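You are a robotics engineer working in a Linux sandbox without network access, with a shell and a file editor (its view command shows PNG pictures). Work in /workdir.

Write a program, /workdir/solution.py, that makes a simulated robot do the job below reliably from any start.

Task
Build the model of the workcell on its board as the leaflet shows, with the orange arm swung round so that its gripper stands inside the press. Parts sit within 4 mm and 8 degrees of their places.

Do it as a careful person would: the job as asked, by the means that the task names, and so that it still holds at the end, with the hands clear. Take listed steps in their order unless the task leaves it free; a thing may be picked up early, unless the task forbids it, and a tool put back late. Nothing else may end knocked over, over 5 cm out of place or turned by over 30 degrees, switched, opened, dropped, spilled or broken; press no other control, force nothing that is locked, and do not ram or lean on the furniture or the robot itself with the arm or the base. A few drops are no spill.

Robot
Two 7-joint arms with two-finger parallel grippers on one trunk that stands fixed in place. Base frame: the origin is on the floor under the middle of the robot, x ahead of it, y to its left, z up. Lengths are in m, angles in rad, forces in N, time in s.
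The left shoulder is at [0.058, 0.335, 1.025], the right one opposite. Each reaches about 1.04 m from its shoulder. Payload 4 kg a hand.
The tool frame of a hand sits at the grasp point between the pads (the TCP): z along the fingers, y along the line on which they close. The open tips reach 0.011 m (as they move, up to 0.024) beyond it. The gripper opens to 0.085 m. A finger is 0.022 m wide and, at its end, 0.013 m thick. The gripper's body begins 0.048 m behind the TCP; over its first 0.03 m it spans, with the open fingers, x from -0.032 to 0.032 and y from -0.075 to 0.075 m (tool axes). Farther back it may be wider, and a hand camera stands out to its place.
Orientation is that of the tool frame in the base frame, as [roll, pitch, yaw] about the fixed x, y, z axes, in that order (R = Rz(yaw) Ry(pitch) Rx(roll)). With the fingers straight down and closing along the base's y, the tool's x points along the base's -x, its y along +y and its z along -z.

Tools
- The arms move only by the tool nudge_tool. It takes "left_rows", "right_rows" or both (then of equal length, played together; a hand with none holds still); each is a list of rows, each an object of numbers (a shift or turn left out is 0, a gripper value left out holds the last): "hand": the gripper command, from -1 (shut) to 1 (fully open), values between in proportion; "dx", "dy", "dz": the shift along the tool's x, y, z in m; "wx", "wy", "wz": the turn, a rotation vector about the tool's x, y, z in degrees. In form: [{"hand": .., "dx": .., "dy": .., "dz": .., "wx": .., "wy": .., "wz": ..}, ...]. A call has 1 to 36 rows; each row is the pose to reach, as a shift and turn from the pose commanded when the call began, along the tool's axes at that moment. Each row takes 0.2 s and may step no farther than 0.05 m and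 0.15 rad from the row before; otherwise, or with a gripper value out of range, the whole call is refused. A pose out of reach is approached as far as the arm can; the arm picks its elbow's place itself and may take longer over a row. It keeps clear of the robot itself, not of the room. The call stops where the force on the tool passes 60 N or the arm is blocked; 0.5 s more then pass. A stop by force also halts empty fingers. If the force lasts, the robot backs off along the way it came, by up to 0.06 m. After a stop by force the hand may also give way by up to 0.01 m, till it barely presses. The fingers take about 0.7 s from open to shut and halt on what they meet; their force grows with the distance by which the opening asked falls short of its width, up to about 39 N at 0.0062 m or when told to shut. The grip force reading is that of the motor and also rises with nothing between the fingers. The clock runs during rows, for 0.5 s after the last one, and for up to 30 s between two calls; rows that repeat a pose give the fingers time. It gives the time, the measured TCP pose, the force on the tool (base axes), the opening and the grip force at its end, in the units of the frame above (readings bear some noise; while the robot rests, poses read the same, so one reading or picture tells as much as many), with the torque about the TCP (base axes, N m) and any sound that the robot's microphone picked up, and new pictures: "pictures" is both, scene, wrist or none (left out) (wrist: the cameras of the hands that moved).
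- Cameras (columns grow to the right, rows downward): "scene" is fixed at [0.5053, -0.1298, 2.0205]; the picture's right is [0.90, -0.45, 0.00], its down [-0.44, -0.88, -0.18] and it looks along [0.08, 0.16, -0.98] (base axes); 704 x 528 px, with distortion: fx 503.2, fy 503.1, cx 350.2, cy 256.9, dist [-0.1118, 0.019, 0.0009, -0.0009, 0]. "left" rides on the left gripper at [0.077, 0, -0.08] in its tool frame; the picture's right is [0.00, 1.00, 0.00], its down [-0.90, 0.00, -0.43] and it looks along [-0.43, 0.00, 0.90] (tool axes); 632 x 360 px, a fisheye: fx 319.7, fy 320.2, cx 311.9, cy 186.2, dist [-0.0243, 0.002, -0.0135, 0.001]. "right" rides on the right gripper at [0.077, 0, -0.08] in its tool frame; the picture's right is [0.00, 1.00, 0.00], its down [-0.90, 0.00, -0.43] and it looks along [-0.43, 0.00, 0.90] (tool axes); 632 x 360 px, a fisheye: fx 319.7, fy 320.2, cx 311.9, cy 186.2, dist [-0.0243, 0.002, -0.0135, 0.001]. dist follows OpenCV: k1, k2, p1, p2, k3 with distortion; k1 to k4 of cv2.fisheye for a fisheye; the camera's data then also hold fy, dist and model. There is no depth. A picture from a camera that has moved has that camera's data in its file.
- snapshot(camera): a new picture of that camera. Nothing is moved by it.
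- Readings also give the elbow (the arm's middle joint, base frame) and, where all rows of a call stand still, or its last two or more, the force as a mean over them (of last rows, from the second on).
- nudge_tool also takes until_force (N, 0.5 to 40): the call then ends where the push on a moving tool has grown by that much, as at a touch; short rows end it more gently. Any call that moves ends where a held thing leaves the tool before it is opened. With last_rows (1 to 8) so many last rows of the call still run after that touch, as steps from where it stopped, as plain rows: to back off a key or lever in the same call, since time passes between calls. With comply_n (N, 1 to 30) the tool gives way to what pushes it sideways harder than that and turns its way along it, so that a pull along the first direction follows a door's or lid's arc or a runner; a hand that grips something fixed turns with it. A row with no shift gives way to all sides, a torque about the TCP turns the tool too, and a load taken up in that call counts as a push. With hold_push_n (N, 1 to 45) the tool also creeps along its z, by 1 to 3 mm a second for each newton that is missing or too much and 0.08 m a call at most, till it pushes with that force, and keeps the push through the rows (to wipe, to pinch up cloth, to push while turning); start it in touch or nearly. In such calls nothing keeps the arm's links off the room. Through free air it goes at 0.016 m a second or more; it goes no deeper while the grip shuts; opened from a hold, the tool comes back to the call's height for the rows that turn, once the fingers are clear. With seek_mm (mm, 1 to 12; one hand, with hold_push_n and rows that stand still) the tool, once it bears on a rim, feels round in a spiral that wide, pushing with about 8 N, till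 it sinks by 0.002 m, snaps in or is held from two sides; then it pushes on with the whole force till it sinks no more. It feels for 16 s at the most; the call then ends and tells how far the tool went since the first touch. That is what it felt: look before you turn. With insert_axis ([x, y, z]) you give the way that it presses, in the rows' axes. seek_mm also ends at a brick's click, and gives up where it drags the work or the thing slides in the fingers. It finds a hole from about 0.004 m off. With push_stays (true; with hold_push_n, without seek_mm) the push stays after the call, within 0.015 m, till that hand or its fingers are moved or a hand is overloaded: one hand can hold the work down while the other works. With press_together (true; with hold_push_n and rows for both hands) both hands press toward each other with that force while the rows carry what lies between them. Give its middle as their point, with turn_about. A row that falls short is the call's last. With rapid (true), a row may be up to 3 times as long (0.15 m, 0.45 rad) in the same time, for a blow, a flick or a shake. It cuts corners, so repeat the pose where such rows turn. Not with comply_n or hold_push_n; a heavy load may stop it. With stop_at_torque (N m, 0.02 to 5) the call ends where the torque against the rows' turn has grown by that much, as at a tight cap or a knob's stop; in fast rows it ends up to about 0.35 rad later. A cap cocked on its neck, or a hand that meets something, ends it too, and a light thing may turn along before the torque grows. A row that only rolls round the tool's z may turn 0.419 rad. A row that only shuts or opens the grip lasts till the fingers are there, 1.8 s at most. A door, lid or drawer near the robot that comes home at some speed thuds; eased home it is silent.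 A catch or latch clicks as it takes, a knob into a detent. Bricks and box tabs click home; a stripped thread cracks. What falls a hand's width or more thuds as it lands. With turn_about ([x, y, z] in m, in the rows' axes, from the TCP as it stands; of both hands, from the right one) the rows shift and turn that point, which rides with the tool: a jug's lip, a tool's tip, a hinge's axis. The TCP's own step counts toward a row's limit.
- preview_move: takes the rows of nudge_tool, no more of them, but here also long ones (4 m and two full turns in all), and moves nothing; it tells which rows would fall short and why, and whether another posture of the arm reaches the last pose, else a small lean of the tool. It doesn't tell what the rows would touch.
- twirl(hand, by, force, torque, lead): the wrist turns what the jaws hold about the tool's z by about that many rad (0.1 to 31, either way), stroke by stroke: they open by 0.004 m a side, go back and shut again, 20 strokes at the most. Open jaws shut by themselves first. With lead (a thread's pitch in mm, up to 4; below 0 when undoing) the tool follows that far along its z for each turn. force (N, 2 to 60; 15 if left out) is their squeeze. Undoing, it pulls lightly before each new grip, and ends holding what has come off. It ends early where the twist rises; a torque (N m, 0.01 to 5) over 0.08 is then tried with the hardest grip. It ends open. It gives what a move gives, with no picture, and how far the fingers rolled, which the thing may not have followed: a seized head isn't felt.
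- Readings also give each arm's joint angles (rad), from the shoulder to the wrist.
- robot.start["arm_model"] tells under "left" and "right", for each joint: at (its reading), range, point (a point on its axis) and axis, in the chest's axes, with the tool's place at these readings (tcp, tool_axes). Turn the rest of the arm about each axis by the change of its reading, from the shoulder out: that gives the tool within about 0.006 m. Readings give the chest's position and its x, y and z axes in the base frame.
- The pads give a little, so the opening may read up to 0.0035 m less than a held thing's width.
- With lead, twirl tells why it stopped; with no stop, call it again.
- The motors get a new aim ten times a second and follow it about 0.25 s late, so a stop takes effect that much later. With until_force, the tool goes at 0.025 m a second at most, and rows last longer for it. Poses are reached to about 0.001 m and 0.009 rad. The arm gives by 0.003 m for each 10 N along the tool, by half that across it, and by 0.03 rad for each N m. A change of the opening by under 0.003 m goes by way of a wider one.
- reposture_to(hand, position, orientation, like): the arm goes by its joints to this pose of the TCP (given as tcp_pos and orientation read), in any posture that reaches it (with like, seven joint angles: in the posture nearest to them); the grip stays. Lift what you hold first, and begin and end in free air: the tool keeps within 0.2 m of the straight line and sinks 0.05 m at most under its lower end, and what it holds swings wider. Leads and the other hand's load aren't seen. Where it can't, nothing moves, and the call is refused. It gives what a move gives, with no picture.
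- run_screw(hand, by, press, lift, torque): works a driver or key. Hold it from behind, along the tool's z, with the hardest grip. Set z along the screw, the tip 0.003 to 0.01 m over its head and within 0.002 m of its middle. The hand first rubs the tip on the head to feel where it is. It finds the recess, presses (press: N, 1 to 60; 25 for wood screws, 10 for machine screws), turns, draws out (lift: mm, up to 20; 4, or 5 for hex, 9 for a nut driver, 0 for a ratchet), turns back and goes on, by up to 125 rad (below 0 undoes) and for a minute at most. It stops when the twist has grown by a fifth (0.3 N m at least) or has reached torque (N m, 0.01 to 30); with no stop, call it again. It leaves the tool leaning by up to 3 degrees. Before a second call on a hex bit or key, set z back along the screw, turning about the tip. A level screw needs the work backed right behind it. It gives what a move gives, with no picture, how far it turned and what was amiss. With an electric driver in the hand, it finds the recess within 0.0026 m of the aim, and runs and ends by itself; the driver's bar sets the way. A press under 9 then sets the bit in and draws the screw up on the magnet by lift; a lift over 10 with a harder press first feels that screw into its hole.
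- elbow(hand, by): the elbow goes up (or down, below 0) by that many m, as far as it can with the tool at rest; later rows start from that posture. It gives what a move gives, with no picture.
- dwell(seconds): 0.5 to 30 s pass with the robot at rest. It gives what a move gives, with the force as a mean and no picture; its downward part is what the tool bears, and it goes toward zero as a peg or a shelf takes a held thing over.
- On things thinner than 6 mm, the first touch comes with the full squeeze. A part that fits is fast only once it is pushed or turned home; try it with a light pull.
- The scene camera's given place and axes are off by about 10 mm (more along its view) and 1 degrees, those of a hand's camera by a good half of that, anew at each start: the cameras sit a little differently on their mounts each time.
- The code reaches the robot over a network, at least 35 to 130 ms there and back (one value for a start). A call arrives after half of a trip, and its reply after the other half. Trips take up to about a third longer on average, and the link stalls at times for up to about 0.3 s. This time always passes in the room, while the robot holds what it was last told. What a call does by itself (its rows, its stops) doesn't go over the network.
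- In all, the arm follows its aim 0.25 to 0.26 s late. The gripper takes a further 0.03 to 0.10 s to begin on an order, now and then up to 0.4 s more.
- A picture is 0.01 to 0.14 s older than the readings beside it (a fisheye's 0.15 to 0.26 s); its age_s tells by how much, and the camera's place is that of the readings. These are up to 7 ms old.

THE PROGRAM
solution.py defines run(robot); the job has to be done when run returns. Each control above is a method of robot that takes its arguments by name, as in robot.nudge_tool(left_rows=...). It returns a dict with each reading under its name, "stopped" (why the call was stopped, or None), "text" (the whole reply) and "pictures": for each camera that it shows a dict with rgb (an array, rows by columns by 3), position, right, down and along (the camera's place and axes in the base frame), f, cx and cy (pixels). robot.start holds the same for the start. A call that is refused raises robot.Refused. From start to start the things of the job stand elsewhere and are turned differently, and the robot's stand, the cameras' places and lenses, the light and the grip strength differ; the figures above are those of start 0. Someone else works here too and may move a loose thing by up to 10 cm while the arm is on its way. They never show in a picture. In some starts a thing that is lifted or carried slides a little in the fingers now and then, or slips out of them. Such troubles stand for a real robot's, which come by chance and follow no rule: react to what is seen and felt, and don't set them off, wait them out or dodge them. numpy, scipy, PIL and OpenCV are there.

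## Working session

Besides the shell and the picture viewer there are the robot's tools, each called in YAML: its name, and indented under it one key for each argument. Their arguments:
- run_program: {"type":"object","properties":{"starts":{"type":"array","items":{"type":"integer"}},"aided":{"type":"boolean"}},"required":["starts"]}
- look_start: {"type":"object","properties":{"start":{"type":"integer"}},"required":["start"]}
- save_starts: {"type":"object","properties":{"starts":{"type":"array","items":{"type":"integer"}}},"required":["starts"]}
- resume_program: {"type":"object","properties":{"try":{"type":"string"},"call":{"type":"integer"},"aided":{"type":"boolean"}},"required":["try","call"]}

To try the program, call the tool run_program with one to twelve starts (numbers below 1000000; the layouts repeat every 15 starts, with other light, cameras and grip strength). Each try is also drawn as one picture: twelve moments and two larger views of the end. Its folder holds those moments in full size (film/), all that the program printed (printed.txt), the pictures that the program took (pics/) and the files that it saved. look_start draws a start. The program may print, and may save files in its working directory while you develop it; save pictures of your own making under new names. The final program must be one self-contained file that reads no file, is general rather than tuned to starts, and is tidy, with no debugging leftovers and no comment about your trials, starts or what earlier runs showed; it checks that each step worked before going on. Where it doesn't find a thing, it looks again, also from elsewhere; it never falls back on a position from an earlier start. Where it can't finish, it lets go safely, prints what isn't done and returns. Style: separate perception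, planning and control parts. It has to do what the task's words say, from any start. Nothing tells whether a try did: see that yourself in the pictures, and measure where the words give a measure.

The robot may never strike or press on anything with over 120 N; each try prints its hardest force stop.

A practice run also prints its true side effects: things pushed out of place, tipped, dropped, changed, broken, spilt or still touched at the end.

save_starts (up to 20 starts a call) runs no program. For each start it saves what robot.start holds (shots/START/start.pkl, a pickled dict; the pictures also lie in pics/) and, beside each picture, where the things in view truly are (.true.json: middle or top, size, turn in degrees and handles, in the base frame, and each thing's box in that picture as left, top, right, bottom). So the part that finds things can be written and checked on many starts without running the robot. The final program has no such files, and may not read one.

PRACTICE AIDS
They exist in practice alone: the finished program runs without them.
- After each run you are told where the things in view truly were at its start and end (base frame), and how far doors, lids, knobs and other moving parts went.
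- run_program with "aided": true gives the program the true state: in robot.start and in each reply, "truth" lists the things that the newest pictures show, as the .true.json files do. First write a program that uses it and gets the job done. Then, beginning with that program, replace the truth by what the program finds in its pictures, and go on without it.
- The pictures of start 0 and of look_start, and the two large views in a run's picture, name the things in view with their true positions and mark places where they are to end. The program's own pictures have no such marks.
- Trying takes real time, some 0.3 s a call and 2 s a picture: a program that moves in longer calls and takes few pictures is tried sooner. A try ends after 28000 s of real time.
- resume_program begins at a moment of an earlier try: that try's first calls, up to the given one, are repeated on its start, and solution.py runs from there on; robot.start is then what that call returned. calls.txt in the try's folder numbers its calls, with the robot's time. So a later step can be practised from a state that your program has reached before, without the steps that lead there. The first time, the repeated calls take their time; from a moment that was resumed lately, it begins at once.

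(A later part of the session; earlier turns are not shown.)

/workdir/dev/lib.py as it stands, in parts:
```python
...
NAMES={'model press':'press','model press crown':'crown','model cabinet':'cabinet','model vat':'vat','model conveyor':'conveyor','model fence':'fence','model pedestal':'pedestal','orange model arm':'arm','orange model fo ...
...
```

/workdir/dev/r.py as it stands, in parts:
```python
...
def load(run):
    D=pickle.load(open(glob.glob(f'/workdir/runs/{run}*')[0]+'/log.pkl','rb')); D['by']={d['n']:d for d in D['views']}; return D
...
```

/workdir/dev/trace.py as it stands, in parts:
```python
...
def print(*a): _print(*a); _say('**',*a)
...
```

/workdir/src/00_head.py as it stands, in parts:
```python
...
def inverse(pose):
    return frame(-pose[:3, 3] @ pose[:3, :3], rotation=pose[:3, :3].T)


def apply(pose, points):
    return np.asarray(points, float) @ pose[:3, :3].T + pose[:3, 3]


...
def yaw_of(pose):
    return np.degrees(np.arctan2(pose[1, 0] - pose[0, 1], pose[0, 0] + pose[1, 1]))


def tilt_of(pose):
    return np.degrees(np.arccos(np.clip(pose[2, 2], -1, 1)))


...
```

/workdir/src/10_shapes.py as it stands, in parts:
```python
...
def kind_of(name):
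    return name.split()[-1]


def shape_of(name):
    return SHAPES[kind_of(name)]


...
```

```bash
cd /workdir && cat src/40_control.py dev/trace.py dev/r.py dev/build.sh
```

```text
# ======================================================================================
# Control
# ======================================================================================

class Trouble(Exception):
    """A step did not work out."""


class Arm:
    """One arm with its hand and camera."""

    def __init__(self, robot, side):
        self.robot, self.side, self.sign = robot, side, 1 if side == "left" else -1
        self._read(robot.start)
        picture = robot.start["pictures"][side]
        axes = Rotation.from_matrix(np.transpose([picture["right"], picture["down"], picture["along"]]))
        self.mount = inverse(self.tool) @ frame(picture["position"], rotation=axes.as_matrix())
        self.parked = False

    def _read(self, reply):
        rotation = Rotation.from_euler("xyz", reply[f"{self.side}_orientation"]).as_matrix()
        self.tool = frame(reply[f"{self.side}_tcp_pos"], rotation=rotation)
        self.gap, self.stopped = reply[f"{self.side}_finger_gap"], reply["stopped"]
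        roll = -self.sign * np.degrees(reply[f"{self.side}_joint angles"][6])
        self.heading = roll + wrap(heading_and_swing(self.tool)[0] - roll)

    def _play(self, start, poses, gap=None, **options):
        rows = []
        for pose in poses:
            local = inverse(start) @ pose
            values = np.r_[local[:3, 3], np.degrees(turn_of(local))].tolist()
            rows.append(dict(zip(("dx", "dy", "dz", "wx", "wy", "wz"), values)))
            if gap is not None:
                rows[-1]["hand"] = float(np.clip(2 * gap / WIDEST - 1, -1, 1))
        self._read(self.robot.nudge_tool(**{f"{self.side}_rows": rows}, **options))
        self.parked = False

    def move(self, path, pace=0.04, gap=None, **options):
        """Goes through some tool poses at a pace in metres a row. False if the robot stopped on the way."""
        path = [self.tool, *path]
        steps = [step_between(a, b) for a, b in zip(path, path[1:])]
        effort = np.cumsum([0] + [max(np.linalg.norm(step[:3]), np.linalg.norm(step[3:]) / 3.3, 1e-9) for step in steps])
        poses = []
        for mark in np.interp(np.linspace(0, effort[-1], int(effort[-1] / pace) + 2), effort, np.arange(len(path))):
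            index = min(int(mark), len(steps) - 1)
            poses.append(moved(path[index], steps[index] * (mark - index), path[index][:3, 3]))
        for first in range(0, len(poses) - 1, 22):
            self._play(poses[first], poses[first + 1:first + 23], gap, **options)
            if self.stopped:
                return False
        return True

    def travel(self, scene, end, points, pace=0.04, gap=None):
        """Goes to a tool pose over the things on the bench."""
        for leg in route(scene, self.side, self.tool, self.heading, end, points):
            if not self.move(leg[1:], pace, gap):
                raise Trouble(self.stopped)
        if np.linalg.norm(self.tool - end) > 0.06 or np.linalg.norm((self.tool - end)[:3, 3]) > 8 * MM:
            self.move([end], 0.02)
            if np.linalg.norm(self.tool - end) > 0.06 or np.linalg.norm((self.tool - end)[:3, 3]) > 8 * MM:
                raise Trouble("the arm fell short")

    def set_gap(self, gap):
        self._play(self.tool, [self.tool], gap)

    def press(self, force, **options):
        """Pushes straight down while the tool stands still."""
        self._play(self.tool, [self.tool] * 6, hold_push_n=force, insert_axis=(-self.tool[2, :3]).tolist(), **options)

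    def look(self):
        self._read(self.robot.dwell(seconds=0.5))
        picture = self.robot.snapshot(camera=self.side)["pictures"][self.side]
        return View(picture, self.tool, self.gap, self.tool @ self.mount)

    def park(self, scene):
        if not self.parked:
            self.travel(scene, frame((0.42, self.sign * 0.45, 1.1), rotation=attitude(0)), hand_points(WIDEST))
            self.parked = True


class Builder:
    """Surveys the bench, then fits the parts one after the other and checks each."""

    ATTEMPTS = 7

    def __init__(self, robot):
        self.arms = {side: Arm(robot, side) for side in SIDES}
        self.scene, self.load, self.last_seen = None, None, {}

    def _use(self, side):
        """One arm works at a time; the other waits aside."""
        self.arms[SIDES[1 - SIDES.index(side)]].park(self.scene)
        return self.arms[side]

    def _view(self, side, target, distance, heading=0, lean=25):
        arm = self._use(side)
        pose = lookout(self.scene, side, arm.mount, np.asarray(target), distance, heading, lean)
        arm.travel(self.scene, pose, hand_points(WIDEST), gap=WIDEST)
        return arm.look()

    # ---- finding things

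    def _first_sight(self):
        """Looks along the bench till the board shows."""
        middle = BENCH.mean(0)
        for side, x, y in (("left", -0.08, 0.1), ("left", 0, 0.35), ("right", -0.08, -0.1), ("right", 0, -0.35)):
            view = self._view(side, middle + [x, y, 0], 0.35)
            fit = find_board(view)
            if fit:
                return side, view, fit
        raise Trouble("the board was not found")

    def _sweep(self, side, centre):
        """Views of one arm's half of the bench, from above."""
        sign = self.arms[side].sign
        return [self._view(side, centre + [x, sign * y, 0], 0.32) for x, y in ((-0.1, 0.29), (0.02, 0.42), (0.18, 0.3))]

    def survey(self):
        """Finds the board, calibrates both cameras on it and finds the parts."""
        side, view, first = self._first_sight()
        centre, taken = first.pose[:3, 3], [(side, view)]
        for side in sorted(SIDES, key=lambda other: other != side):
            sign = self.arms[side].sign
            views = [self._view(side, centre + [0, sign * 0.08, 0], 0.35)] if side != taken[0][0] else []
            views += self._sweep(side, centre)
            views.append(self._view(side, centre + [0, sign * 0.05, 0], 0.3, -sign * 80, 55))
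            views.append(self._view(side, centre + [0, sign * 0.07, 0], 0.26, sign * 80, -10))
            taken += [(side, view) for view in views]
        sightings = [(side, view, fit) for side, view in taken if (fit := find_board(view, first.pose))]
        board, mounts = calibrate(sightings, {side: arm.mount for side, arm in self.arms.items()})
        for side, view in taken:
            self.arms[side].mount, view.pose = mounts[side], view.tool @ mounts[side]
        self.scene = Scene(board)
        self.scene.find_all([view for _, view in taken])

    def _lose(self, name, place=None):
        pose = self.scene.poses.pop(name, None)
        self.scene.fitted.discard(name)
        self.last_seen[name] = apply(pose, shape_of(name).middle) if place is None else place

    def _search(self, name):
        """Looks for a part around where it was last seen, then all over the bench."""
        scene, centre, views = self.scene, self.scene.poses["board"][:3, 3], []
        if name in self.last_seen:
            near = np.r_[self.last_seen[name][:2], scene.table]
            side = "left" if near[1] > 0 else "right"
            for x, y in ((-0.06, -0.05), (0.05, 0.05), (0.08, -0.08), (-0.08, 0.08)):
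                views.append(self._view(side, near + [x, y, 0], 0.32))
                if len(views) % 2 == 0 and scene.find(name, Relief(views, near[:2] - 0.16, near[:2] + 0.16, 0.12), True):
                    return
        for side in SIDES:
            views += self._sweep(side, centre)
            views += [self._view(side, centre + [x, self.arms[side].sign * 0.08, 0], 0.32) for x in (-0.07, 0.12)]
        if not scene.find(name, Relief(views, *BENCH[:, :2], 0.12, 3 * MM), True):
            raise Trouble(f"the {name} was not found")

    def _watch(self, view, load=()):
        """Takes note of loose parts that are no longer where they were."""
        gone = self.scene.gone(view, load)
        for name in gone:
            self._lose(name)
        return gone

    # ---- one carry

    def _take(self, arm, transfer):
        scene, name, grip, shape = self.scene, transfer.name, transfer.grip, shape_of(transfer.name)
        for _ in range(3):
            pose = scene.poses[name]
            back = backed_off(transfer.aligned(pose) @ grip.pose, shape, pose)
            arm.travel(scene, within_reach(arm.side, back), hand_points(round(transfer.opening, 3)), gap=transfer.opening)
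            view = arm.look()
            if gone := self._watch(view):
                raise Trouble(f"not where it was: {', '.join(gone)}")
            fit = scene.refit(name, view, slack([3, 3, 0.5], [0.2, 0.2, 3]), (10, 6, 4, 2, 2))
            if fit.support < 0.45:
                self._lose(name)
                raise Trouble("it does not show where it was")
            scene.poses[name] = fit.pose
            if np.linalg.norm(apply(fit.pose, grip.spot) - apply(pose, grip.spot)) < 5 * MM:
                break
        pose = transfer.aligned(scene.poses[name])
        tool = pose @ grip.pose
        back = shifted(tool, way_back(tool) * (arm.tool - tool)[2, 3] / way_back(tool)[2])
        if not arm.move([within_reach(arm.side, back), tool], 0.02, until_force=7):
            arm.move([back], 0.02)
            self._lose(name)
            raise Trouble("the fingers met something")
        arm.set_gap(0)
        load = Load(name, arm.look(), pose, scene.things(name))
        if abs(arm.gap - grip.width) > 5 * MM or load.support < 0.4:
            arm.set_gap(transfer.opening)
            arm.move([back], 0.02)
            self._lose(name)
            raise Trouble("the grip missed")
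        self.load, scene.held = load, name
        self.home = scene.poses.pop(name), arm.tool

    def _held(self, arm):
        """The load's pose in the tool frame."""
        return self.load.seen_from(arm.mount)

    def _carry(self, arm, pose):
        held = self._held(arm)
        points = np.vstack([hand_points(round(arm.gap, 3)), apply(held, self.load.shape.face_points)])
        arm.travel(self.scene, within_reach(arm.side, pose @ inverse(held)), points, 0.025)

    def _measure(self, arm, transfer):
        """The load's pose and its goal, as one picture shows them."""
        scene, name, view = self.scene, transfer.name, arm.look()
        if not self.load.follow(view):
            raise Trouble("it is not in the hand")
        scene.steady(view, [(self.load.shape, self.load.seen_from(view.pose))])
        pose = self.load.seen_from(view.pose)
        if not transfer.final:
            return pose, transfer.goal
        base = JOINTS[name].base
        if base != "board":
            fit = scene.refit(base, view, slack([0.5, 0.5, 0.3], [0.1, 0.1, 1]), (4, 3, 2, 2), [(self.load.shape, pose)])
            if fit.support > 0.5:
                scene.poses[base] = fit.pose
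        return pose, scene.nearest_goal(name, pose)

    def _line_up(self, arm, transfer, height, turn=0.0):
        """Brings the load to a height above its goal. Gives the tool pose that would seat it."""
        for look in range(4):
            pose, goal = self._measure(arm, transfer)
            step = step_between(pose, turned(goal, turn, goal[:3, 3]))
            if np.linalg.norm(step[3:5]) < np.radians(0.6):
                step[3:5] = 0
            seated = moved(shifted(arm.tool, np.zeros(3)), step, pose[:3, 3])
            errors = np.linalg.norm(step[:2]) + self.load.shape.radius * np.linalg.norm(step[3:]) / 2
            if look == 3 or (errors < 1.3 * MM and abs(step[2] + height) < 3 * MM):
                break
            above = shifted(seated, UP * max(-step[2], height + 3 * MM))
            if not arm.move([above, shifted(seated, UP * height)], 0.003):
                raise Trouble(arm.stopped)
        return seated

    def _insert(self, arm, transfer):
        """Lowers the load into its place; where it catches, feels for the way in or lines it up anew."""
        name, depth = transfer.name, JOINTS[transfer.name].depth * MM
        for turn in np.degrees(np.array([0, 1, -1, 2, -2]) * 0.7 * MM / self.load.shape.radius):
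            seated = self._line_up(arm, transfer, depth + 3 * MM, turn)
            start = shifted(seated, UP * (arm.tool[2, 3] - seated[2, 3] - 1.5 * MM))
            if name == "gripper":
                arm.move([start, seated], 0.002, until_force=3)
            else:
                arm.move([start, shifted(seated, -3 * MM * UP)], 0.002, until_force=5)
                if arm.tool[2, 3] - seated[2, 3] > 1.5 * MM:
                    arm.press(8, seek_mm=4)
            if arm.tool[2, 3] - seated[2, 3] < 2.5 * MM:
                return
            if not arm.move([shifted(arm.tool, UP * (seated[2, 3] + depth + 8 * MM - arm.tool[2, 3]))], 0.005):
                raise Trouble(arm.stopped)
        raise Trouble("it does not go in")

    def _release(self, arm, grip, pose):
        arm.set_gap(release_gap(grip))
        name, self.load, self.scene.held = self.load.name, None, None
        self.scene.poses[name] = pose
        arm.move([within_reach(arm.side, backed_off(arm.tool, shape_of(name), pose))], 0.015)

    def _put(self, arm, transfer):
        name = transfer.name
        self._carry(arm, shifted(transfer.goal, UP * (14 + JOINTS[name].depth * transfer.final) * MM))
        if transfer.final:
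            self._insert(arm, transfer)
            self._release(arm, transfer.grip, self.scene.nearest_goal(name, transfer.goal))
            self._check(name, arm.look())
        else:
            arm.move([shifted(self._line_up(arm, transfer, 5 * MM), -3 * MM * UP)], 0.003, until_force=3)
            self._release(arm, transfer.grip, arm.tool @ self._held(arm))

    def _check(self, name, view):
        """Counts a part as fitted if the view shows it in its place."""
        self.scene.steady(view)
        goal = self.scene.nearest_goal(name, self.scene.poses[name])
        fit = self.scene.refit(name, view, slack([1.5, 1.5, 0.4], [0.2, 0.2, 2]), (6, 4, 2, 2))
        step = step_between(goal, fit.pose)
        if fit.support < 0.45 or np.linalg.norm(step[:3]) > 3 * MM or np.linalg.norm(step[3:]) > np.radians(5):
            self._lose(name)
            raise Trouble("it does not sit in its place")
        self.scene.poses[name] = fit.pose
        self.scene.fitted.add(name)
        print(f"{name}: fitted, {np.linalg.norm(step[:3]) / MM:.1f} mm and {np.degrees(step[5]):.1f} degrees off")

    def _recover(self, arm, transfer):
        """After a trouble: a part that is still held goes back to where it stood, one that has slipped is missing."""
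        if self.load is None:
            return
        name = self.load.name
        if arm.gap > transfer.grip.width - 5 * MM and self.load.follow(arm.look()):
            home = transfer.aligned(self.home[0])
            self._carry(arm, shifted(home, 14 * MM * UP))
            arm.move([shifted(arm.tool, -18 * MM * UP)], 0.003, until_force=3)
            self._release(arm, transfer.grip, home)
        else:
            self.load = self.scene.held = None
            self._lose(name, arm.tool[:3, 3])
            arm.set_gap(release_gap(transfer.grip))

    def fit(self, name):
        """Fetches and fits one part. False if that fails for good."""
        barred = []
        for _ in range(self.ATTEMPTS):
            transfer = None
            try:
                for missing in [other for other in JOINTS if other not in self.scene.poses]:
                    self._search(missing)
                transfer = Planner(self.scene, name, barred).transfer()
                if transfer is None:
                    print(f"{name}: no way to grip it was found")
                    return False
                arm = self._use(transfer.side)
                self._take(arm, transfer)
                self._put(arm, transfer)
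            except Trouble as trouble:
                print(f"{name}: {trouble}")
                if transfer:
                    self._recover(self.arms[transfer.side], transfer)
            if name in self.scene.fitted:
                return True
        return False

    def build(self):
        self.survey()
        for name in JOINTS:
            if not self.fit(name):
                break

    def finish(self):
        for arm in self.arms.values():
            arm.park(self.scene)


def run(robot):
    builder = Builder(robot)
    try:
        builder.build()
    except Trouble as trouble:
        print(trouble)
    builder.finish()
    undone = [name for name in JOINTS if not builder.scene or name not in builder.scene.fitted]
    print(f"Not fitted: {', '.join(undone)}" if undone else "The model is built.")


import pickle as _pk, time as _tm, traceback as _tb
np.set_printoptions(suppress=True,precision=2,linewidth=220)
_T={'t':0,'n':0,'pic':0,'views':[]}; _log=open('trace.txt','w'); _print=print
def _say(*a): _print(f"[{_T['n']:3d} {_T['t']:5.1f}]",*a,file=_log,flush=True)
def print(*a): _print(*a); _say('**',*a)
def _wrap(cls,name,after):
    old=getattr(cls,name)
    def new(self,*a,**k):
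        r=old(self,*a,**k); after(self,r,*a,**k); return r
    setattr(cls,name,new)
class _Rob:
    def __init__(s,r): s.r=r; s.start=r.start; s.Refused=r.Refused
    def __getattr__(s,n):
        def f(**k):
            r=getattr(s.r,n)(**k); _T['n']+=1; _T['t']=r.get('t',_T['t']); _T['truth']=r.get('truth') or _T.get('truth')
            side='left' if 'left_rows' in k else 'right'
            extra=[l for l in r['text'].split('\n') if l and not l.startswith(('left_','right_','chest','t:','truth')) and not l.startswith('done')]
            if n=='nudge_tool' and (r['stopped'] or 'hold_push_n' in k or 'until_force' in k or any(w in ' '.join(extra) for w in ('reach','short','sound','click','thud'))):
                _say('  call',{a:b for a,b in k.items() if 'rows' not in a and 'axis' not in a},np.array(r[side+'_tcp_pos'])*1e3,'F',r[side+'_force'],'M',r[side+'_torque'],'gap',r[side+'_finger_gap'],' | '.join(extra)[:330])
            return r
        return f
def _d(a,b): s=step_between(a,b); return np.r_[s[:3]*1e3,np.degrees(s[3:])]
def _look(s,v): _T['views'].append(dict(n=_T['n'],side=s.side,rgb=v.rgb,f=v.focal,c=v.centre,bend=v.bend,tool=v.tool,gap=v.gap,view=v,truth=_T.get('truth'),poses=dict(_B.scene.poses) if _B.scene else None,load=(_B.load.name,_B.load.place) if _B.load else None))
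_wrap(Arm,'look',_look)
_fp=fit_pose
def fit_pose(views,shape,pose,*a,**k):
    f=_fp(views,shape,pose,*a,**k); import sys; who=sys._getframe(1).f_code.co_name; who2=sys._getframe(2).f_code.co_name
    if who in('steady','follow') or (who=='refit' and who2!='gone'): _say('  fit',who,who2,[n for n in SHAPES if SHAPES[n] is shape][0],f'{f.support:.2f}/{f.count}',_d(pose,f.pose))
    return f
_wrap(Load,'__init__',lambda s,r,name,view,exp,o:_say('load',name,f'{s.support:.2f} gap {view.gap*1e3:.1f}',_d(exp,s.seen_from(view.pose)),'in tool',(inverse(view.tool)@s.seen_from(view.pose))[:3,3]*1e3))
_wrap(Builder,'_measure',lambda s,r,*a:_say(' measure',_d(r[1],r[0])))
_wrap(Builder,'_line_up',lambda s,r,*a:_say(' seated tool',r[:3,3]*1e3))
_wrap(Builder,'survey',lambda s,r:_say('survey',{n:(p[:3,3]*1e3).round(1).tolist()+[round(float(yaw_of(p)),1)] for n,p in s.scene.poses.items()}))
_wrap(Scene,'find',lambda s,r,n,rel,fallen=False:fallen and _say('find',n,r,*((s.poses[n][:3,3]*1e3,s.poses[n][:3,2],yaw_of(s.poses[n])) if r else ())))
def _plan(s,t):
    if t is None: return _say('plan none')
    P=s.scene.poses[s.name]; a=t.aligned(P)@t.grip.pose; b=t.goal@t.grip.pose; d=lambda T:np.linalg.norm(T[:3,3]-HAND*T[:3,2]-SHOULDERS[t.side])*1e3
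    _say('PLAN',s.name,t.side,f"c{t.cost:.1f} w{t.grip.width*1e3:.0f} s{t.grip.spot*1e3} tw{t.twist} lean{np.degrees(np.arccos(min(1,-a[2,2])))*np.sign(a[2,0]):.0f} h{heading_and_swing(a)[0]:.0f}>{heading_and_swing(b)[0]:.0f} r{d(a):.0f}>{d(b):.0f} final {t.final}")
_wrap(Planner,'transfer',_plan)
_bi=Builder.__init__
def _init(s,r):
    global _B; _B=s; _bi(s,r)
Builder.__init__=_init
_run=run
def run(robot):
    try: _run(_Rob(robot))
    except Exception: print(_tb.format_exc()[-900:])
    finally:
        for d in _T['views']: d['pose']=d.pop('view').pose
        _pk.dump(dict(views=_T['views'],mounts={k:a.mount for k,a in _B.arms.items()}),open('log.pkl','wb')); _print('cpu',round(_tm.process_time()))
from lib import *
def load(run):
    D=pickle.load(open(glob.glob(f'/workdir/runs/{run}*')[0]+'/log.pkl','rb')); D['by']={d['n']:d for d in D['views']}; return D
def view(d): return View(dict(rgb=d['rgb'],f=d['f'][0],fy=d['f'][1],cx=d['c'][0],cy=d['c'][1],dist=d['bend']),d['tool'],d['gap'],d['pose'])
def show(d,z=1,names=None,lone=True,tag=None):
    v=view(d); items=[(shape_of(n),p) for n,p in (d['poses'] or {}).items() if n not in('board','leaflet') and (names is None or n in names)]
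    if d['load']: items.append((shape_of(d['load'][0]),v.pose@d['load'][1]))
    return overlay(v,items,z=z,crop=False,lone=lone,tag=tag or str(d['n']))
def truth(d,word): return [(t['name'],t['centre'],t['size'],t['yaw'],t['tilt']) for t in d['truth'] or () if word in t['name']]
if __name__=='__main__':
    D=load(sys.argv[1]); pack([show(D['by'][int(n)],z=float(sys.argv[2])) for n in sys.argv[3:]],W=1910)
#!/bin/sh
cd /workdir && cat src/*.py "$@" > solution.py && python -c "import ast;ast.parse(open('solution.py').read())" && wc -l solution.py
```

```bash
cd /workdir && cat dev/lib.py && sed -n 1,400p runs/011_start5/trace.txt | cut -c1-200 | sed -n 40,175p
```

```text
import glob,json,pickle,sys,time
from PIL import Image,ImageDraw
for _f in sorted(glob.glob('/workdir/src/*.py')): exec(compile(open(_f).read(),_f,'exec'))
np.set_printoptions(suppress=True,precision=2,linewidth=200)
_NOM=frame([0.077,0,-0.08],rotation=np.array([[0,1,0],[-0.903,0,-0.4296],[-0.4296,0,0.903]]).T)
X0=dict(left=[-0.3,0,-9.2,-19.5,-0.5,-1.8],right=[5.8,1.2,3.2,-0.7,2.8,-1.3])
def mkview(p,side,gap=0.085):
    R=Rotation.from_matrix(np.array([p['right'],p['down'],p['along']]).T).as_matrix(); T=frame(p['position'],rotation=R); x=np.array(X0[side])*1e-3
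    return View(p,T@inverse(_NOM),gap,T@frame(x[:3],rotation=spin(x[3:])))
def pic(n,side,run='005_start2'):
    f=f'/workdir/runs/{run}/pics/{n:03d}_{side}'; p=json.load(open(f+'.json')); p['rgb']=np.array(Image.open(f+'.png').convert('RGB')); return mkview(p,side)
NAMES={'model press':'press','model press crown':'crown','model cabinet':'cabinet','model vat':'vat','model conveyor':'conveyor','model fence':'fence','model pedestal':'pedestal','orange model arm':'arm','orange model forearm':'forearm','model gripper':'gripper','layout board':'board','model leaflet':'leaflet'}
def truepose(t):
    n=NAMES[t['name']]; T=frame(t['centre'],t['yaw']); return n,T@frame(-SHAPES[n].middle)
def overlay(view,items,z=3,pad=12,crop=True,lone=False,tag='',gain=1.0,maxw=None):
    os=[Outline(view,s,T,[o for o in items if o[1] is not T],lone) for s,T in items]
    px=np.vstack([o.pixels for o in os]) if crop else np.zeros((0,2))
    if len(px): lo=np.maximum(px.min(0)-pad,0).astype(int); hi=np.minimum(px.max(0)+pad,[632,360]).astype(int)
    else: lo=np.array([0,0]); hi=np.array([632,360])
    if maxw: z=maxw/max(hi-lo)
    im=cv2.resize(view.rgb[lo[1]:hi[1],lo[0]:hi[0]],None,fx=z,fy=z,interpolation=cv2.INTER_CUBIC); im=(255*(im/255.)**(1/gain)).astype(np.uint8)
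    for o in os:
        off,w=o.match(2)
        for p,a,b in zip((o.pixels-lo+.5)*z-.5,off,w):
            cv2.circle(im,tuple((p*16).astype(int)),14,(0,255,0) if abs(a)<.8 and b>.1 else (255,0,255),-1,cv2.LINE_AA,4)
    cv2.putText(im,tag,(3,12),0,0.45,(255,255,0),1,cv2.LINE_AA); return im
def pack(ims,out='/workdir/v/a.png',W=1900):
    x=y=h=0; pl=[]
    for im in ims:
        if x+im.shape[1]>W: x=0;y+=h+4;h=0
        pl.append((x,y,im)); x+=im.shape[1]+4; h=max(h,im.shape[0])
    C=np.zeros((y+h,max(x+im.shape[1] for x,y,im in pl),3),np.uint8)
    for x,y,im in pl: C[y:y+im.shape[0],x:x+im.shape[1]]=im
    Image.fromarray(C).save(out)
[103 194.6]   fit follow _measure vat 0.54/153 [-0.02 -0.01 -0.03  0.02  0.   -0.  ]
[103 194.6]   fit steady _measure board 0.96/349 [-1.53 -0.04 -0.59 -0.05  0.   -0.12]
[103 194.6]  measure [-0.56 -1.85 21.35 -0.05 -0.04  0.18]
[106 197.3]   fit follow _measure vat 0.54/153 [-0.01 -0.   -0.04  0.02 -0.   -0.  ]
[106 197.3]   fit steady _measure board 0.98/306 [-1.14  0.36 -1.11  0.06 -0.07  0.03]
[106 197.3]  measure [-0.04  0.66 10.93  0.02 -0.03 -0.41]
[106 197.3]  seated tool [744.54 238.33 823.27]
[107 199.3]   call {'until_force': 5} [745.2 235.8 829.4] F [-0.2, 0.3, -0.6] M [0.0, 0.06, -0.01] gap 0.0501 left joints allow a turn about the tool's z of: [3.491, -3.316] | stopped in row 6 (left h
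[108 201.8]   call {'hold_push_n': 8, 'seek_mm': 4} [744.4 237.9 824.5] F [0.1, 0.0, 0.5] M [-0.01, -0.03, 0.02] gap 0.0501 left joints allow a turn about the tool's z of: [3.491, -3.316] | the left t
[112 205.1]   fit steady _check board 0.98/338 [-0.59 -0.72  0.12 -0.03  0.   -0.09]
[112 205.1]   fit refit _check vat 0.61/171 [-0.39 -0.42 -0.13  0.02  0.01 -0.18]
[112 205.1] ** vat: fitted, 0.6 mm and -0.2 degrees off
[112 205.1] PLAN right fence right c3.4 w4 s[-15.   0.  88.] tw0 lean50 h65>90 r668>730 final True
[118 217.8]   fit refit _take fence 0.91/226 [0.56 1.11 0.12 0.04 0.03 0.21]
[119 220.7]   call {'until_force': 7} [ 825.3 -174.2  835.7] F [-0.6, -0.4, -1.1] M [0.0, 0.02, 0.0] gap 0.0265 right joints allow a turn about the tool's z of: [4.887, -1.92]
[122 222.9] load right fence 0.88 gap 4.3 [ 0.33 -2.13 -0.02  0.06  0.1   0.47] in tool [-58.58   0.44  80.89]
[127 228.8]   fit follow _measure fence 0.73/73 [ 0.01  0.    0.01 -0.01  0.    0.02]
[127 228.8]   fit steady _measure board 0.98/458 [1.7  0.16 0.76 0.03 0.06 0.09]
[127 228.8]  measure [-0.51 -0.97 22.24  0.35 -0.28 -0.05]
[130 231.9]   fit follow _measure fence 0.63/73 [ 0.02  0.02  0.01 -0.01 -0.01  0.01]
[130 231.9]   fit steady _measure board 1.00/483 [-0.09  1.01  1.56  0.06  0.08  0.09]
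[130 231.9]  measure [ 0.69  0.07 11.21  0.33 -0.3  -0.05]
[130 231.9]  seated tool [778.73  15.63 843.09]
[131 234.5]   call {'until_force': 5} [779.6  14.5 841.2] F [0.1, -0.2, 2.8] M [-0.04, 0.06, 0.0] gap 0.0043 right joints allow a turn about the tool's z of: [4.538, -1.571]
[135 237.8]   fit steady _check board 1.00/419 [-1.28  0.95 -0.26  0.05  0.06  0.08]
[135 237.8]   fit refit _check fence 0.78/186 [ 1.31  0.23  0.02  0.04 -0.37 -0.18]
[135 237.8] ** right fence: fitted, 1.3 mm and -0.2 degrees off
[135 237.8] PLAN left fence left c4.0 w4 s[15.  0. 88.] tw-10 lean35 h53>-90 r708>725 final True
[139 248.1]   fit refit _take fence 0.96/95 [-0.38 -1.32  0.06  0.08  0.09 -0.02]
[140 251.5]   call {'until_force': 7} [845.7 292.7 837.8] F [0.1, -1.3, -0.7] M [-0.02, 0.0, 0.01] gap 0.0364 left joints allow a turn about the tool's z of: [4.363, -2.094]
[143 254.5] load left fence 0.71 gap 3.9 [ 0.08 -0.12 -0.    0.12  0.1   0.51] in tool [-63.07   0.7   76.23]
[149 267.1]   fit follow _measure fence 0.76/29 [-0.09 -0.05  0.01  0.02 -0.05 -0.03]
[149 267.1]   fit steady _measure board 0.99/454 [-0.33 -0.11 -0.79  0.02  0.09  0.1 ]
[149 267.1]  measure [ 1.09 -0.41 25.53  0.37 -0.35 -0.06]
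[152 270.0]   fit follow _measure fence 0.53/30 [-0.07 -0.04  0.01  0.02 -0.05 -0.02]
[152 270.0]   fit steady _measure board 1.00/446 [ 0.01  0.06 -0.37  0.03  0.12  0.06]
[152 270.0]  measure [ 0.46 24.44 15.85 12.89 -0.63 -0.03]
[156 277.5]   fit follow _measure fence 0.55/11 [ 0.02 -0.    0.    0.    0.01  0.01]
[156 277.5]   fit steady _measure board 0.98/431 [-0.11 -0.02 -0.94  0.05 -0.02 -0.11]
[156 277.5]  measure [ 0.41  2.62  7.23  1.8   0.33 -0.01]
[159 280.5]   fit follow _measure fence 0.29/14 [ 0.01 -0.01  0.    0.    0.01  0.  ]
[159 280.5]   fit steady _measure board 0.98/420 [-0.97  0.01 -0.21  0.05  0.06  0.09]
[159 280.5]  measure [-0.33  8.78 13.64  6.86 -0.97  0.08]
[159 280.5]  seated tool [780.74 138.95 847.77]
[160 285.8]   call {'until_force': 5} [781.8 138.4 850.4] F [-0.4, 3.5, -0.1] M [0.23, 0.05, 0.0] gap 0.0039 left joints allow a turn about the tool's z of: [1.396, -4.712]
[161 287.2]   call {'until_force': 5} [781.6 137.9 845.8] F [-0.7, 1.8, 3.2] M [0.16, 0.05, 0.04] gap 0.0039 left joints allow a turn about the tool's z of: [1.222, -4.712]
[165 290.7]   fit steady _check board 0.97/382 [-0.21  0.15  0.35 -0.04  0.04 -0.06]
[165 290.7]   fit refit _check fence 0.66/163 [-0.95 -0.05  0.05  0.    0.37 -0.25]
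[165 290.7] ** left fence: fitted, 1.0 mm and -0.2 degrees off
[165 290.7] PLAN pedestal left c0.1 w44 s[ 0.   0.  16.5] tw0 lean5 h-82>-90 r684>629 final True
[169 297.7]   fit refit _take pedestal 0.61/206 [ 1.01  2.8   0.18 -0.02  0.07  0.32]
[170 300.4]   call {'until_force': 7} [ 573.4 -142.1  772.6] F [-0.2, -0.3, 0.1] M [-0.01, 0.03, -0.04] gap 0.0663 left joints allow a turn about the tool's z of: [2.443, -4.189]
[173 303.1] load pedestal 0.70 gap 43.9 [-0.06  0.5  -0.36 -0.01  0.03  0.09] in tool [-1.11  0.51 33.53]
[178 309.2]   fit follow _measure pedestal 0.69/154 [ 0.02  0.09  0.05 -0.01  0.   -0.  ]
[178 309.2]   fit steady _measure board 0.95/430 [-0.25  1.02  0.18 -0.   -0.21  0.03]
[178 309.2]  measure [ 1.45 -2.41 22.2  -0.13  0.02 -0.13]
[181 312.0]   fit follow _measure pedestal 0.62/154 [ 0.02  0.08  0.07 -0.    0.   -0.  ]
[181 312.0]   fit steady _measure board 0.91/408 [ 0.03  1.08 -0.11 -0.03 -0.11  0.02]
[181 312.0]  measure [-0.57 -0.07 11.4   0.24  0.1  -0.14]
[181 312.0]  seated tool [640.67  77.07 778.4 ]
[182 314.5]   call {'until_force': 5} [640.2  77.4 779.4] F [-0.9, -0.1, -1.6] M [-0.07, 0.01, 0.03] gap 0.0439 left joints allow a turn about the tool's z of: [2.269, -4.887] | stopped in row 8 (left
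[186 317.9]   fit steady _check board 0.96/449 [-0.01  0.57  0.51 -0.04 -0.09  0.  ]
[186 317.9]   fit refit _check pedestal 0.86/206 [ 0.04  0.69  0.19 -0.01  0.    0.  ]
[186 317.9] ** pedestal: fitted, 0.7 mm and 0.0 degrees off
[186 317.9] PLAN arm right c0.4 w18 s[-11.   0.  50.] tw0 lean10 h67>90 r537>696 final True
[192 328.7]   fit refit _take arm 0.65/208 [ 0.57 -0.16  0.11  0.01 -0.03 -0.02]
[193 331.4]   call {'until_force': 7} [ 605.1 -217.   807.2] F [-0.1, -0.6, -0.4] M [0.0, 0.0, -0.02] gap 0.0401 right joints allow a turn about the tool's z of: [4.887, -2.793]
[196 333.6] load arm 0.57 gap 18.1 [-0.54  0.23  0.18  0.03 -0.06 -0.35] in tool [-20.12   0.28  66.23]
[201 340.4]   fit follow _measure arm 0.56/142 [ 0.02  0.04  0.    0.03  0.02 -0.01]
[201 340.4]   fit steady _measure board 0.98/270 [ 0.69  1.33  0.8   0.07 -0.13  0.04]
[201 340.4]   fit refit _measure pedestal 0.94/90 [ 0.04 -1.01  0.14  0.01  0.    0.29]
[201 340.4]  measure [-0.71  0.13 34.21  0.06  0.13  0.24]
[204 342.9]   fit follow _measure arm 0.54/142 [ 0.03  0.04  0.    0.03  0.01 -0.  ]
[204 342.9]   fit steady _measure board 0.96/271 [ 1.48 -0.05  0.28 -0.05 -0.12  0.02]
[204 342.9]   fit refit _measure pedestal 0.87/87 [ 0.02 -0.34  0.08  0.01  0.    0.17]
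[204 342.9]  measure [ 0.42  0.31 24.58  0.06  0.17 -0.26]
[204 342.9]  seated tool [641.04  82.19 835.42]
[205 346.4]   call {'until_force': 5} [639.7  82.9 835.3] F [-0.8, -1.3, 3.9] M [-0.12, 0.04, -0.01] gap 0.0181 right joints allow a turn about the tool's z of: [4.189, -2.269]
[209 350.4]   fit steady _check board 0.97/278 [-0.02  0.6  -0.44  0.06 -0.12  0.  ]
[209 350.4]   fit refit _check arm 0.54/215 [ 0.06  0.2   0.03 -0.   -0.02  1.05]
[209 350.4] ** arm: fitted, 0.2 mm and 1.0 degrees off
[209 350.4] PLAN forearm right c0.7 w19 s[0. 0. 9.] tw0 lean10 h66>90 r585>700 final True
[214 355.8]   fit refit _take forearm 0.78/313 [-0.   -0.11  0.22  0.03 -0.01 -0.11]
[215 358.3]   call {'until_force': 7} [ 661.  -227.9  767.9] F [-0.9, 0.5, -0.5] M [0.03, 0.0, 0.0] gap 0.0411 right joints allow a turn about the tool's z of: [4.712, -2.618]
[218 360.3] load forearm 0.71 gap 20.3 [ 0.94 -0.34  0.56  0.01  0.02 -0.03] in tool [-0.47  0.55 28.42]
[223 367.1]   fit follow _measure forearm 0.56/200 [-0.01  0.03  0.   -0.   -0.01 -0.04]
[223 367.1]   fit steady _measure board 0.99/274 [ 1.24  1.19  0.44  0.02 -0.1   0.03]
[223 367.1]   fit refit _measure arm 0.62/21 [-0.02  0.18 -0.01 -0.   -0.   -0.02]
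[223 367.1]  measure [-0.26 -0.01 30.89  2.53  0.11 -0.24]
[226 371.4]   fit follow _measure forearm 0.74/213 [ 0.01 -0.02  0.04  0.01  0.   -0.02]
[226 371.4]   fit steady _measure board 0.99/273 [ 0.86 -0.11  0.61  0.01 -0.11  0.02]
[226 371.4]   fit refit _measure arm 0.74/27 [-0.03  0.16 -0.01 -0.    0.   -0.04]
[226 371.4]  measure [ 0.6  -0.72 20.98  0.08  0.   -0.24]
[226 371.4]  seated tool [639.71  86.42 852.92]
[227 374.9]   call {'until_force': 5} [640.5  88.2 853.6] F [-0.1, 0.0, -0.3] M [0.0, -0.03, 0.03] gap 0.0203 right joints allow a turn about the tool's z of: [4.189, -2.269] | stopped in row 13 (righ
[231 378.1]   fit steady _check board 0.99/272 [ 0.4   0.3   0.42  0.07 -0.08  0.02]
[231 378.1]   fit refit _check forearm 0.68/304 [-0.01  0.65  0.31  0.01 -0.    0.46]
[231 378.1] ** forearm: fitted, 0.7 mm and 0.5 degrees off
[231 378.1] PLAN gripper right c2.1 w18 s[0. 0. 8.] tw0 lean20 h99>90 r719>718 final True
[235 383.6]   fit refit _take gripper 0.95/297 [ 0.59  2.23  0.14  0.03 -0.    0.09]
[236 386.2]   call {'until_force': 7} [ 760.2 -242.1  768.2] F [-0.7, -0.4, -0.5] M [-0.01, 0.03, 0.01] gap 0.0396 right joints allow a turn about the tool's z of: [4.887, -1.396]
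[239 388.4] load gripper 0.89 gap 17.9 [-0.73 -0.49  0.35  0.03  0.    0.21] in tool [-3.5   0.7  30.11]
[244 396.7]   fit follow _measure gripper 0.78/295 [ 0.01 -0.05 -0.02 -0.01  0.   -0.  ]
[244 396.7]   fit steady _measure board 0.99/178 [ 0.71 -0.24  0.04 -0.   -0.01  0.05]
[244 396.7]   fit refit _measure forearm 0.76/25 [-0.08  0.32 -0.04 -0.01 -0.    0.31]
[244 396.7]  measure [ 1.07 -0.67 26.13  0.28  0.28 -0.38]
[247 399.9]   fit follow _measure gripper 0.73/295 [ 0.03 -0.04 -0.01 -0.01  0.   -0.  ]
[247 399.9]   fit steady _measure board 0.99/171 [ 0.44 -0.04  0.63  0.02 -0.02  0.06]
[247 399.9]   fit refit _measure forearm 0.70/33 [-0.15  0.32 -0.05 -0.01 -0.    0.14]
[247 399.9]  measure [-0.29 -0.11 15.68  0.31  0.23  0.1 ]
[247 399.9]  seated tool [637.28 176.41 858.62]
[248 402.7]   call {'until_force': 3} [637.3 176.9 858.4] F [0.3, -0.1, 1.3] M [-0.02, 0.01, -0.01] gap 0.0179 right joints allow a turn about the tool's z of: [4.189, -2.269]
[252 406.2]   fit steady _check board 1.00/164 [-0.48  0.84  0.47  0.02  0.    0.04]
[252 406.2]   fit refit _check gripper 0.39/298 [-0.67 -1.15 -0.09 -0.02 -0.    0.46]
[252 406.2] ** gripper: it does not sit in its place
[259 416.7] find gripper False
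[265 424.7] find gripper False
[296 467.1] find gripper True [577.92  56.13 765.62] [ 1.   -0.02 -0.04] -92.21787067089694
[296 467.1] plan none
[296 467.1] ** gripper: no way to grip it was found
[297 501.7] ** Not fitted: gripper, crown, cabinet
```

```bash
cd /workdir && ls runs/011_start3 runs/011_start3/film | head -40; ls start0 start0/pics; cat start0/pics/000_scene.json | head -c 600
```

```text
runs/011_start3:
calls.txt
film
film.png
log.pkl
pics
printed.txt
solution.py
trace.txt

runs/011_start3/film:
00_0s.png
01_24s.png
02_43s.png
03_100s.png
04_128s.png
05_150s.png
06_205s.png
07_242s.png
08_302s.png
09_378s.png
10_455s.png
11_547s.png
start0:
pics

start0/pics:
000_left.json
000_left.png
000_right.json
000_right.png
000_scene.json
000_scene.png
{"position": [0.5053, -0.1298, 2.0205], "right": [0.8955, -0.445, 0.0], "down": [-0.4375, -0.8803, -0.1834], "along": [0.0816, 0.1642, -0.983], "f": 503.2, "cx": 350.2, "cy": 256.9, "fy": 503.1, "dist": [-0.1118, 0.019, 0.0009, -0.0009, 0], "model": "radial", "age_s": 0.096}
```

View /workdir/runs/011_start3/film.png

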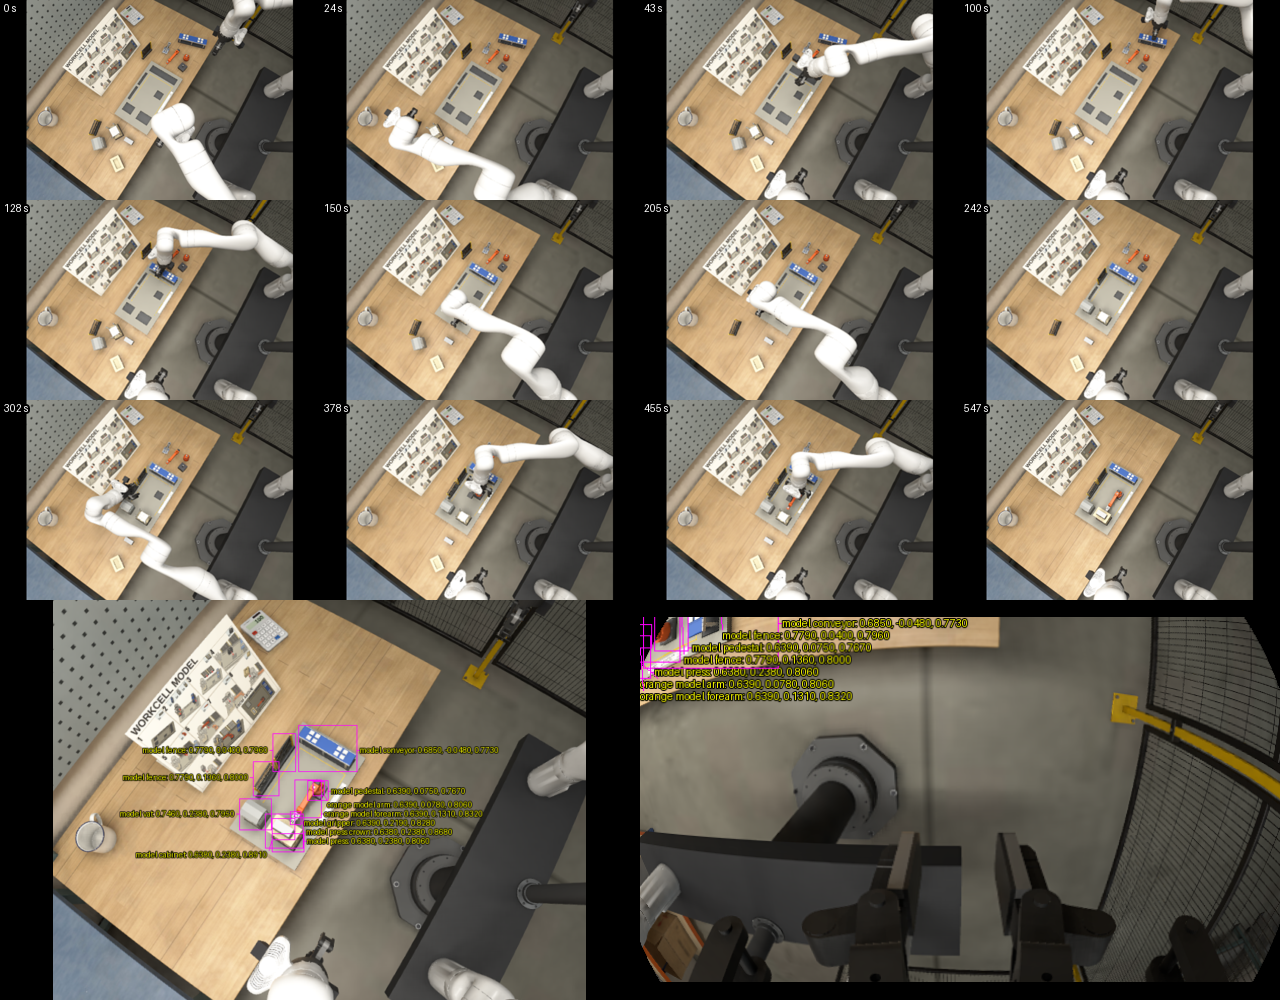

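```bash
cd /workdir/dev && cat > u1.py <<'E'
from r import *
W={'conveyor':'conveyor','press':'model press','vat':'vat','fence':'fence','pedestal':'pedestal','arm':'model arm','forearm':'forearm','gripper':'gripper','crown':'crown','cabinet':'cabinet'}
def tr(d,name,near):
    c=[t for t in d['truth'] or () if NAMES.get(t['name'])==kind_of(name)]
    return min(c,key=lambda t:np.linalg.norm(np.array(t['centre'])-near)) if c else None
if __name__=='__main__':
  for run in sys.argv[1:]:
    D=load(run); print(run)
    for d in D['views']:
        if d['load']:
            name,place=d['load']; P=d['pose']@place; m=apply(P,shape_of(name).middle); t=tr(d,name,m)
            if t: print(d['n'],name,'err',(m-t['centre'])*1e3,'tilt %.1f true %s'%(tilt_of(P),t['tilt']),'yaw %.1f true %s'%(yaw_of(P),t['yaw']),'true in tool',apply(inverse(d['tool']),t['centre'])*1e3)
E
python u1.py 011_start5 011_start0 | cut -c1-150
python - <<'E'
import json,glob
for s in range(15):
    f=glob.glob(f'/workdir/shots/{s}/**/*scene*.true.json',recursive=True)
    if not f: continue
    T=json.load(open(f[0])); T=T if isinstance(T,list) else T.get('things',T)
    print(s,[(t['name'],t.get('centre'),t.get('size')) for t in T if 'model' not in t['name'] and 'board' not in t['name']])
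E
```

```text
011_start5
55 conveyor err [ 0.17 -0.22  0.03] tilt 0.2 true 0 yaw 89.7 true -90.0 true in tool [ 0.1   0.37 25.2 ]
58 conveyor err [-0.68 -0.13 -0.38] tilt 0.2 true 0 yaw 90.2 true -90.0 true in tool [ 0.08  0.9  26.99]
77 press err [-0.32 -1.18  0.62] tilt 0.3 true 0 yaw 89.8 true -90.0 true in tool [ 2.63  1.07 19.  ]
80 press err [-0.08 -0.69  0.93] tilt 0.3 true 0 yaw 90.4 true -90.0 true in tool [ 2.89  0.61 18.78]
83 press err [-0.26 -0.74  0.29] tilt 0.1 true 0 yaw 89.9 true -90.0 true in tool [ 2.53 -0.15 18.78]
103 vat err [-1.61 -0.24 -1.58] tilt 0.1 true 0 yaw 90.2 true -90.0 true in tool [ 1.54  0.22 28.04]
106 vat err [-1.08 -0.79 -0.99] tilt 0.0 true 0 yaw 89.6 true -90.0 true in tool [ 0.98  0.07 28.4 ]
127 right fence err [ 0.29  0.31 -1.88] tilt 0.4 true 1 yaw 90.0 true -90.0 true in tool [-19.77  -1.47  47.68]
130 right fence err [ 0.47  0.37 -1.91] tilt 0.4 true 1 yaw 90.0 true -90.0 true in tool [-20.89   0.12  47.44]
149 left fence err [-0.2  -0.15 -0.59] tilt 0.5 true 1 yaw -90.0 true 89.0 true in tool [-33.91   0.22  33.99]
152 left fence err [-0.06  0.45 -0.17] tilt 0.5 true 1 yaw -90.0 true 89.0 true in tool [-33.78   0.71  35.04]
156 left fence err [-0.29 11.37 -1.09] tilt 0.6 true 8 yaw -90.0 true 89.0 true in tool [-34.67   0.37  31.46]
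159 left fence err [-0.67  8.64 -6.67] tilt 0.6 true 9 yaw -89.8 true 89.0 true in tool [-35.09  -0.94  31.29]
178 pedestal err [ 0.49  0.18 -0.48] tilt 0.1 true 0 yaw -0.1 true -90.0 true in tool [ 1.81  0.7  11.99]
181 pedestal err [ 0.5   0.38 -1.28] tilt 0.3 true 0 yaw -0.1 true -90.0 true in tool [ 2.16  1.07 11.  ]
201 arm err [ 0.47 -1.35 -2.03] tilt 0.1 true 0 yaw -89.4 true -89.0 true in tool [-10.95  -0.59  28.52]
204 arm err [ 0.66 -1.51 -1.58] tilt 0.2 true 0 yaw -89.9 true -89.0 true in tool [-9.61 -1.59 28.77]
223 forearm err [ 0.33 -0.25 -0.66] tilt 0.2 true 0 yaw -89.7 true -90.0 true in tool [38.81 -1.01 26.4 ]
226 forearm err [ 0.3  -1.05  1.54] tilt 0.1 true 3 yaw -89.9 true -90.0 true in tool [40.2  -0.47 27.17]
244 gripper err [-0.02 -1.21 -1.88] tilt 0.4 true 0 yaw -90.0 true -90.0 true in tool [32.74  0.03 34.66]
247 gripper err [-0.05 -0.33 -2.37] tilt 0.4 true 0 yaw -89.5 true -90.0 true in tool [31.73  0.38 34.43]
011_start0
55 conveyor err [-0.39  0.2  -0.71] tilt 0.3 true 0 yaw 90.0 true -90.0 true in tool [ 0.15  1.69 25.39]
58 conveyor err [-0.55 -0.02 -0.7 ] tilt 0.3 true 0 yaw 90.0 true -90.0 true in tool [-0.05  0.59 25.2 ]
77 press err [0.01 0.08 0.11] tilt 0.0 true 0 yaw 89.9 true -90.0 true in tool [-0.99 -0.04 23.  ]
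80 press err [-0.47 -0.3   0.11] tilt 0.1 true 0 yaw 89.9 true -90.0 true in tool [-0.39  0.36 22.7 ]
98 vat err [-1.28  0.35 -2.4 ] tilt 0.2 true 0 yaw 89.8 true -90.0 true in tool [-0.4  -0.28 27.78]
101 vat err [-0.47  0.28 -2.28] tilt 0.2 true 0 yaw 89.7 true -90.0 true in tool [-0.5   1.12 27.77]
120 right fence err [-0.39 -0.51 -1.34] tilt 0.2 true 0 yaw 90.1 true -90.0 true in tool [-18.09  -0.01  47.57]
123 right fence err [-0.65  0.53 -6.49] tilt 0.2 true 3 yaw 90.2 true -90.0 true in tool [-18.02   0.19  46.26]
126 right fence err [-0.72  0.89 -6.72] tilt 0.2 true 3 yaw 89.6 true -90.0 true in tool [-18.18  -1.18  48.87]
143 left fence err [-0.36 -0.19 -0.78] tilt 0.3 true 0 yaw 89.9 true -90.0 true in tool [-34.87   0.26  33.83]
146 left fence err [-0.65  0.17 -0.95] tilt 0.3 true 0 yaw 90.0 true -90.0 true in tool [-35.24  -0.42  34.89]
164 pedestal err [ 0.62  1.16 -1.03] tilt 0.1 true 0 yaw -0.2 true -90.0 true in tool [ 1.61  0.98 10.58]
167 pedestal err [ 0.26  1.02 -1.17] tilt 0.2 true 0 yaw 0.3 true -90.0 true in tool [1.27 0.4  9.75]
187 arm err [ 0.04 -0.39 -0.71] tilt 0.1 true 0 yaw -89.7 true -90.0 true in tool [-9.73 -0.35 27.72]
190 arm err [-0.44 -0.24 -0.18] tilt 0.5 true 0 yaw -90.3 true -91.0 true in tool [-9.42  0.97 29.88]
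210 forearm err [-0.11  0.74 -0.92] tilt 0.2 true 0 yaw -90.0 true -90.0 true in tool [37.35 -0.02 27.12]
213 forearm err [ 0.44 -0.18 -0.91] tilt 0.3 true 0 yaw -90.0 true -90.0 true in tool [38.85  0.81 26.46]
232 gripper err [-0.23 -0.16 -2.57] tilt 0.5 true 1 yaw -89.9 true -90.0 true in tool [31.66  0.49 38.58]
235 gripper err [-0.46 -0.14 -2.12] tilt 0.4 true 1 yaw -89.8 true -90.0 true in tool [30.75  0.18 37.88]
0 []
1 []
2 []
3 []
4 []
5 []
6 []
7 []
8 []
9 []
10 []
11 []
12 []
13 []
14 []
```

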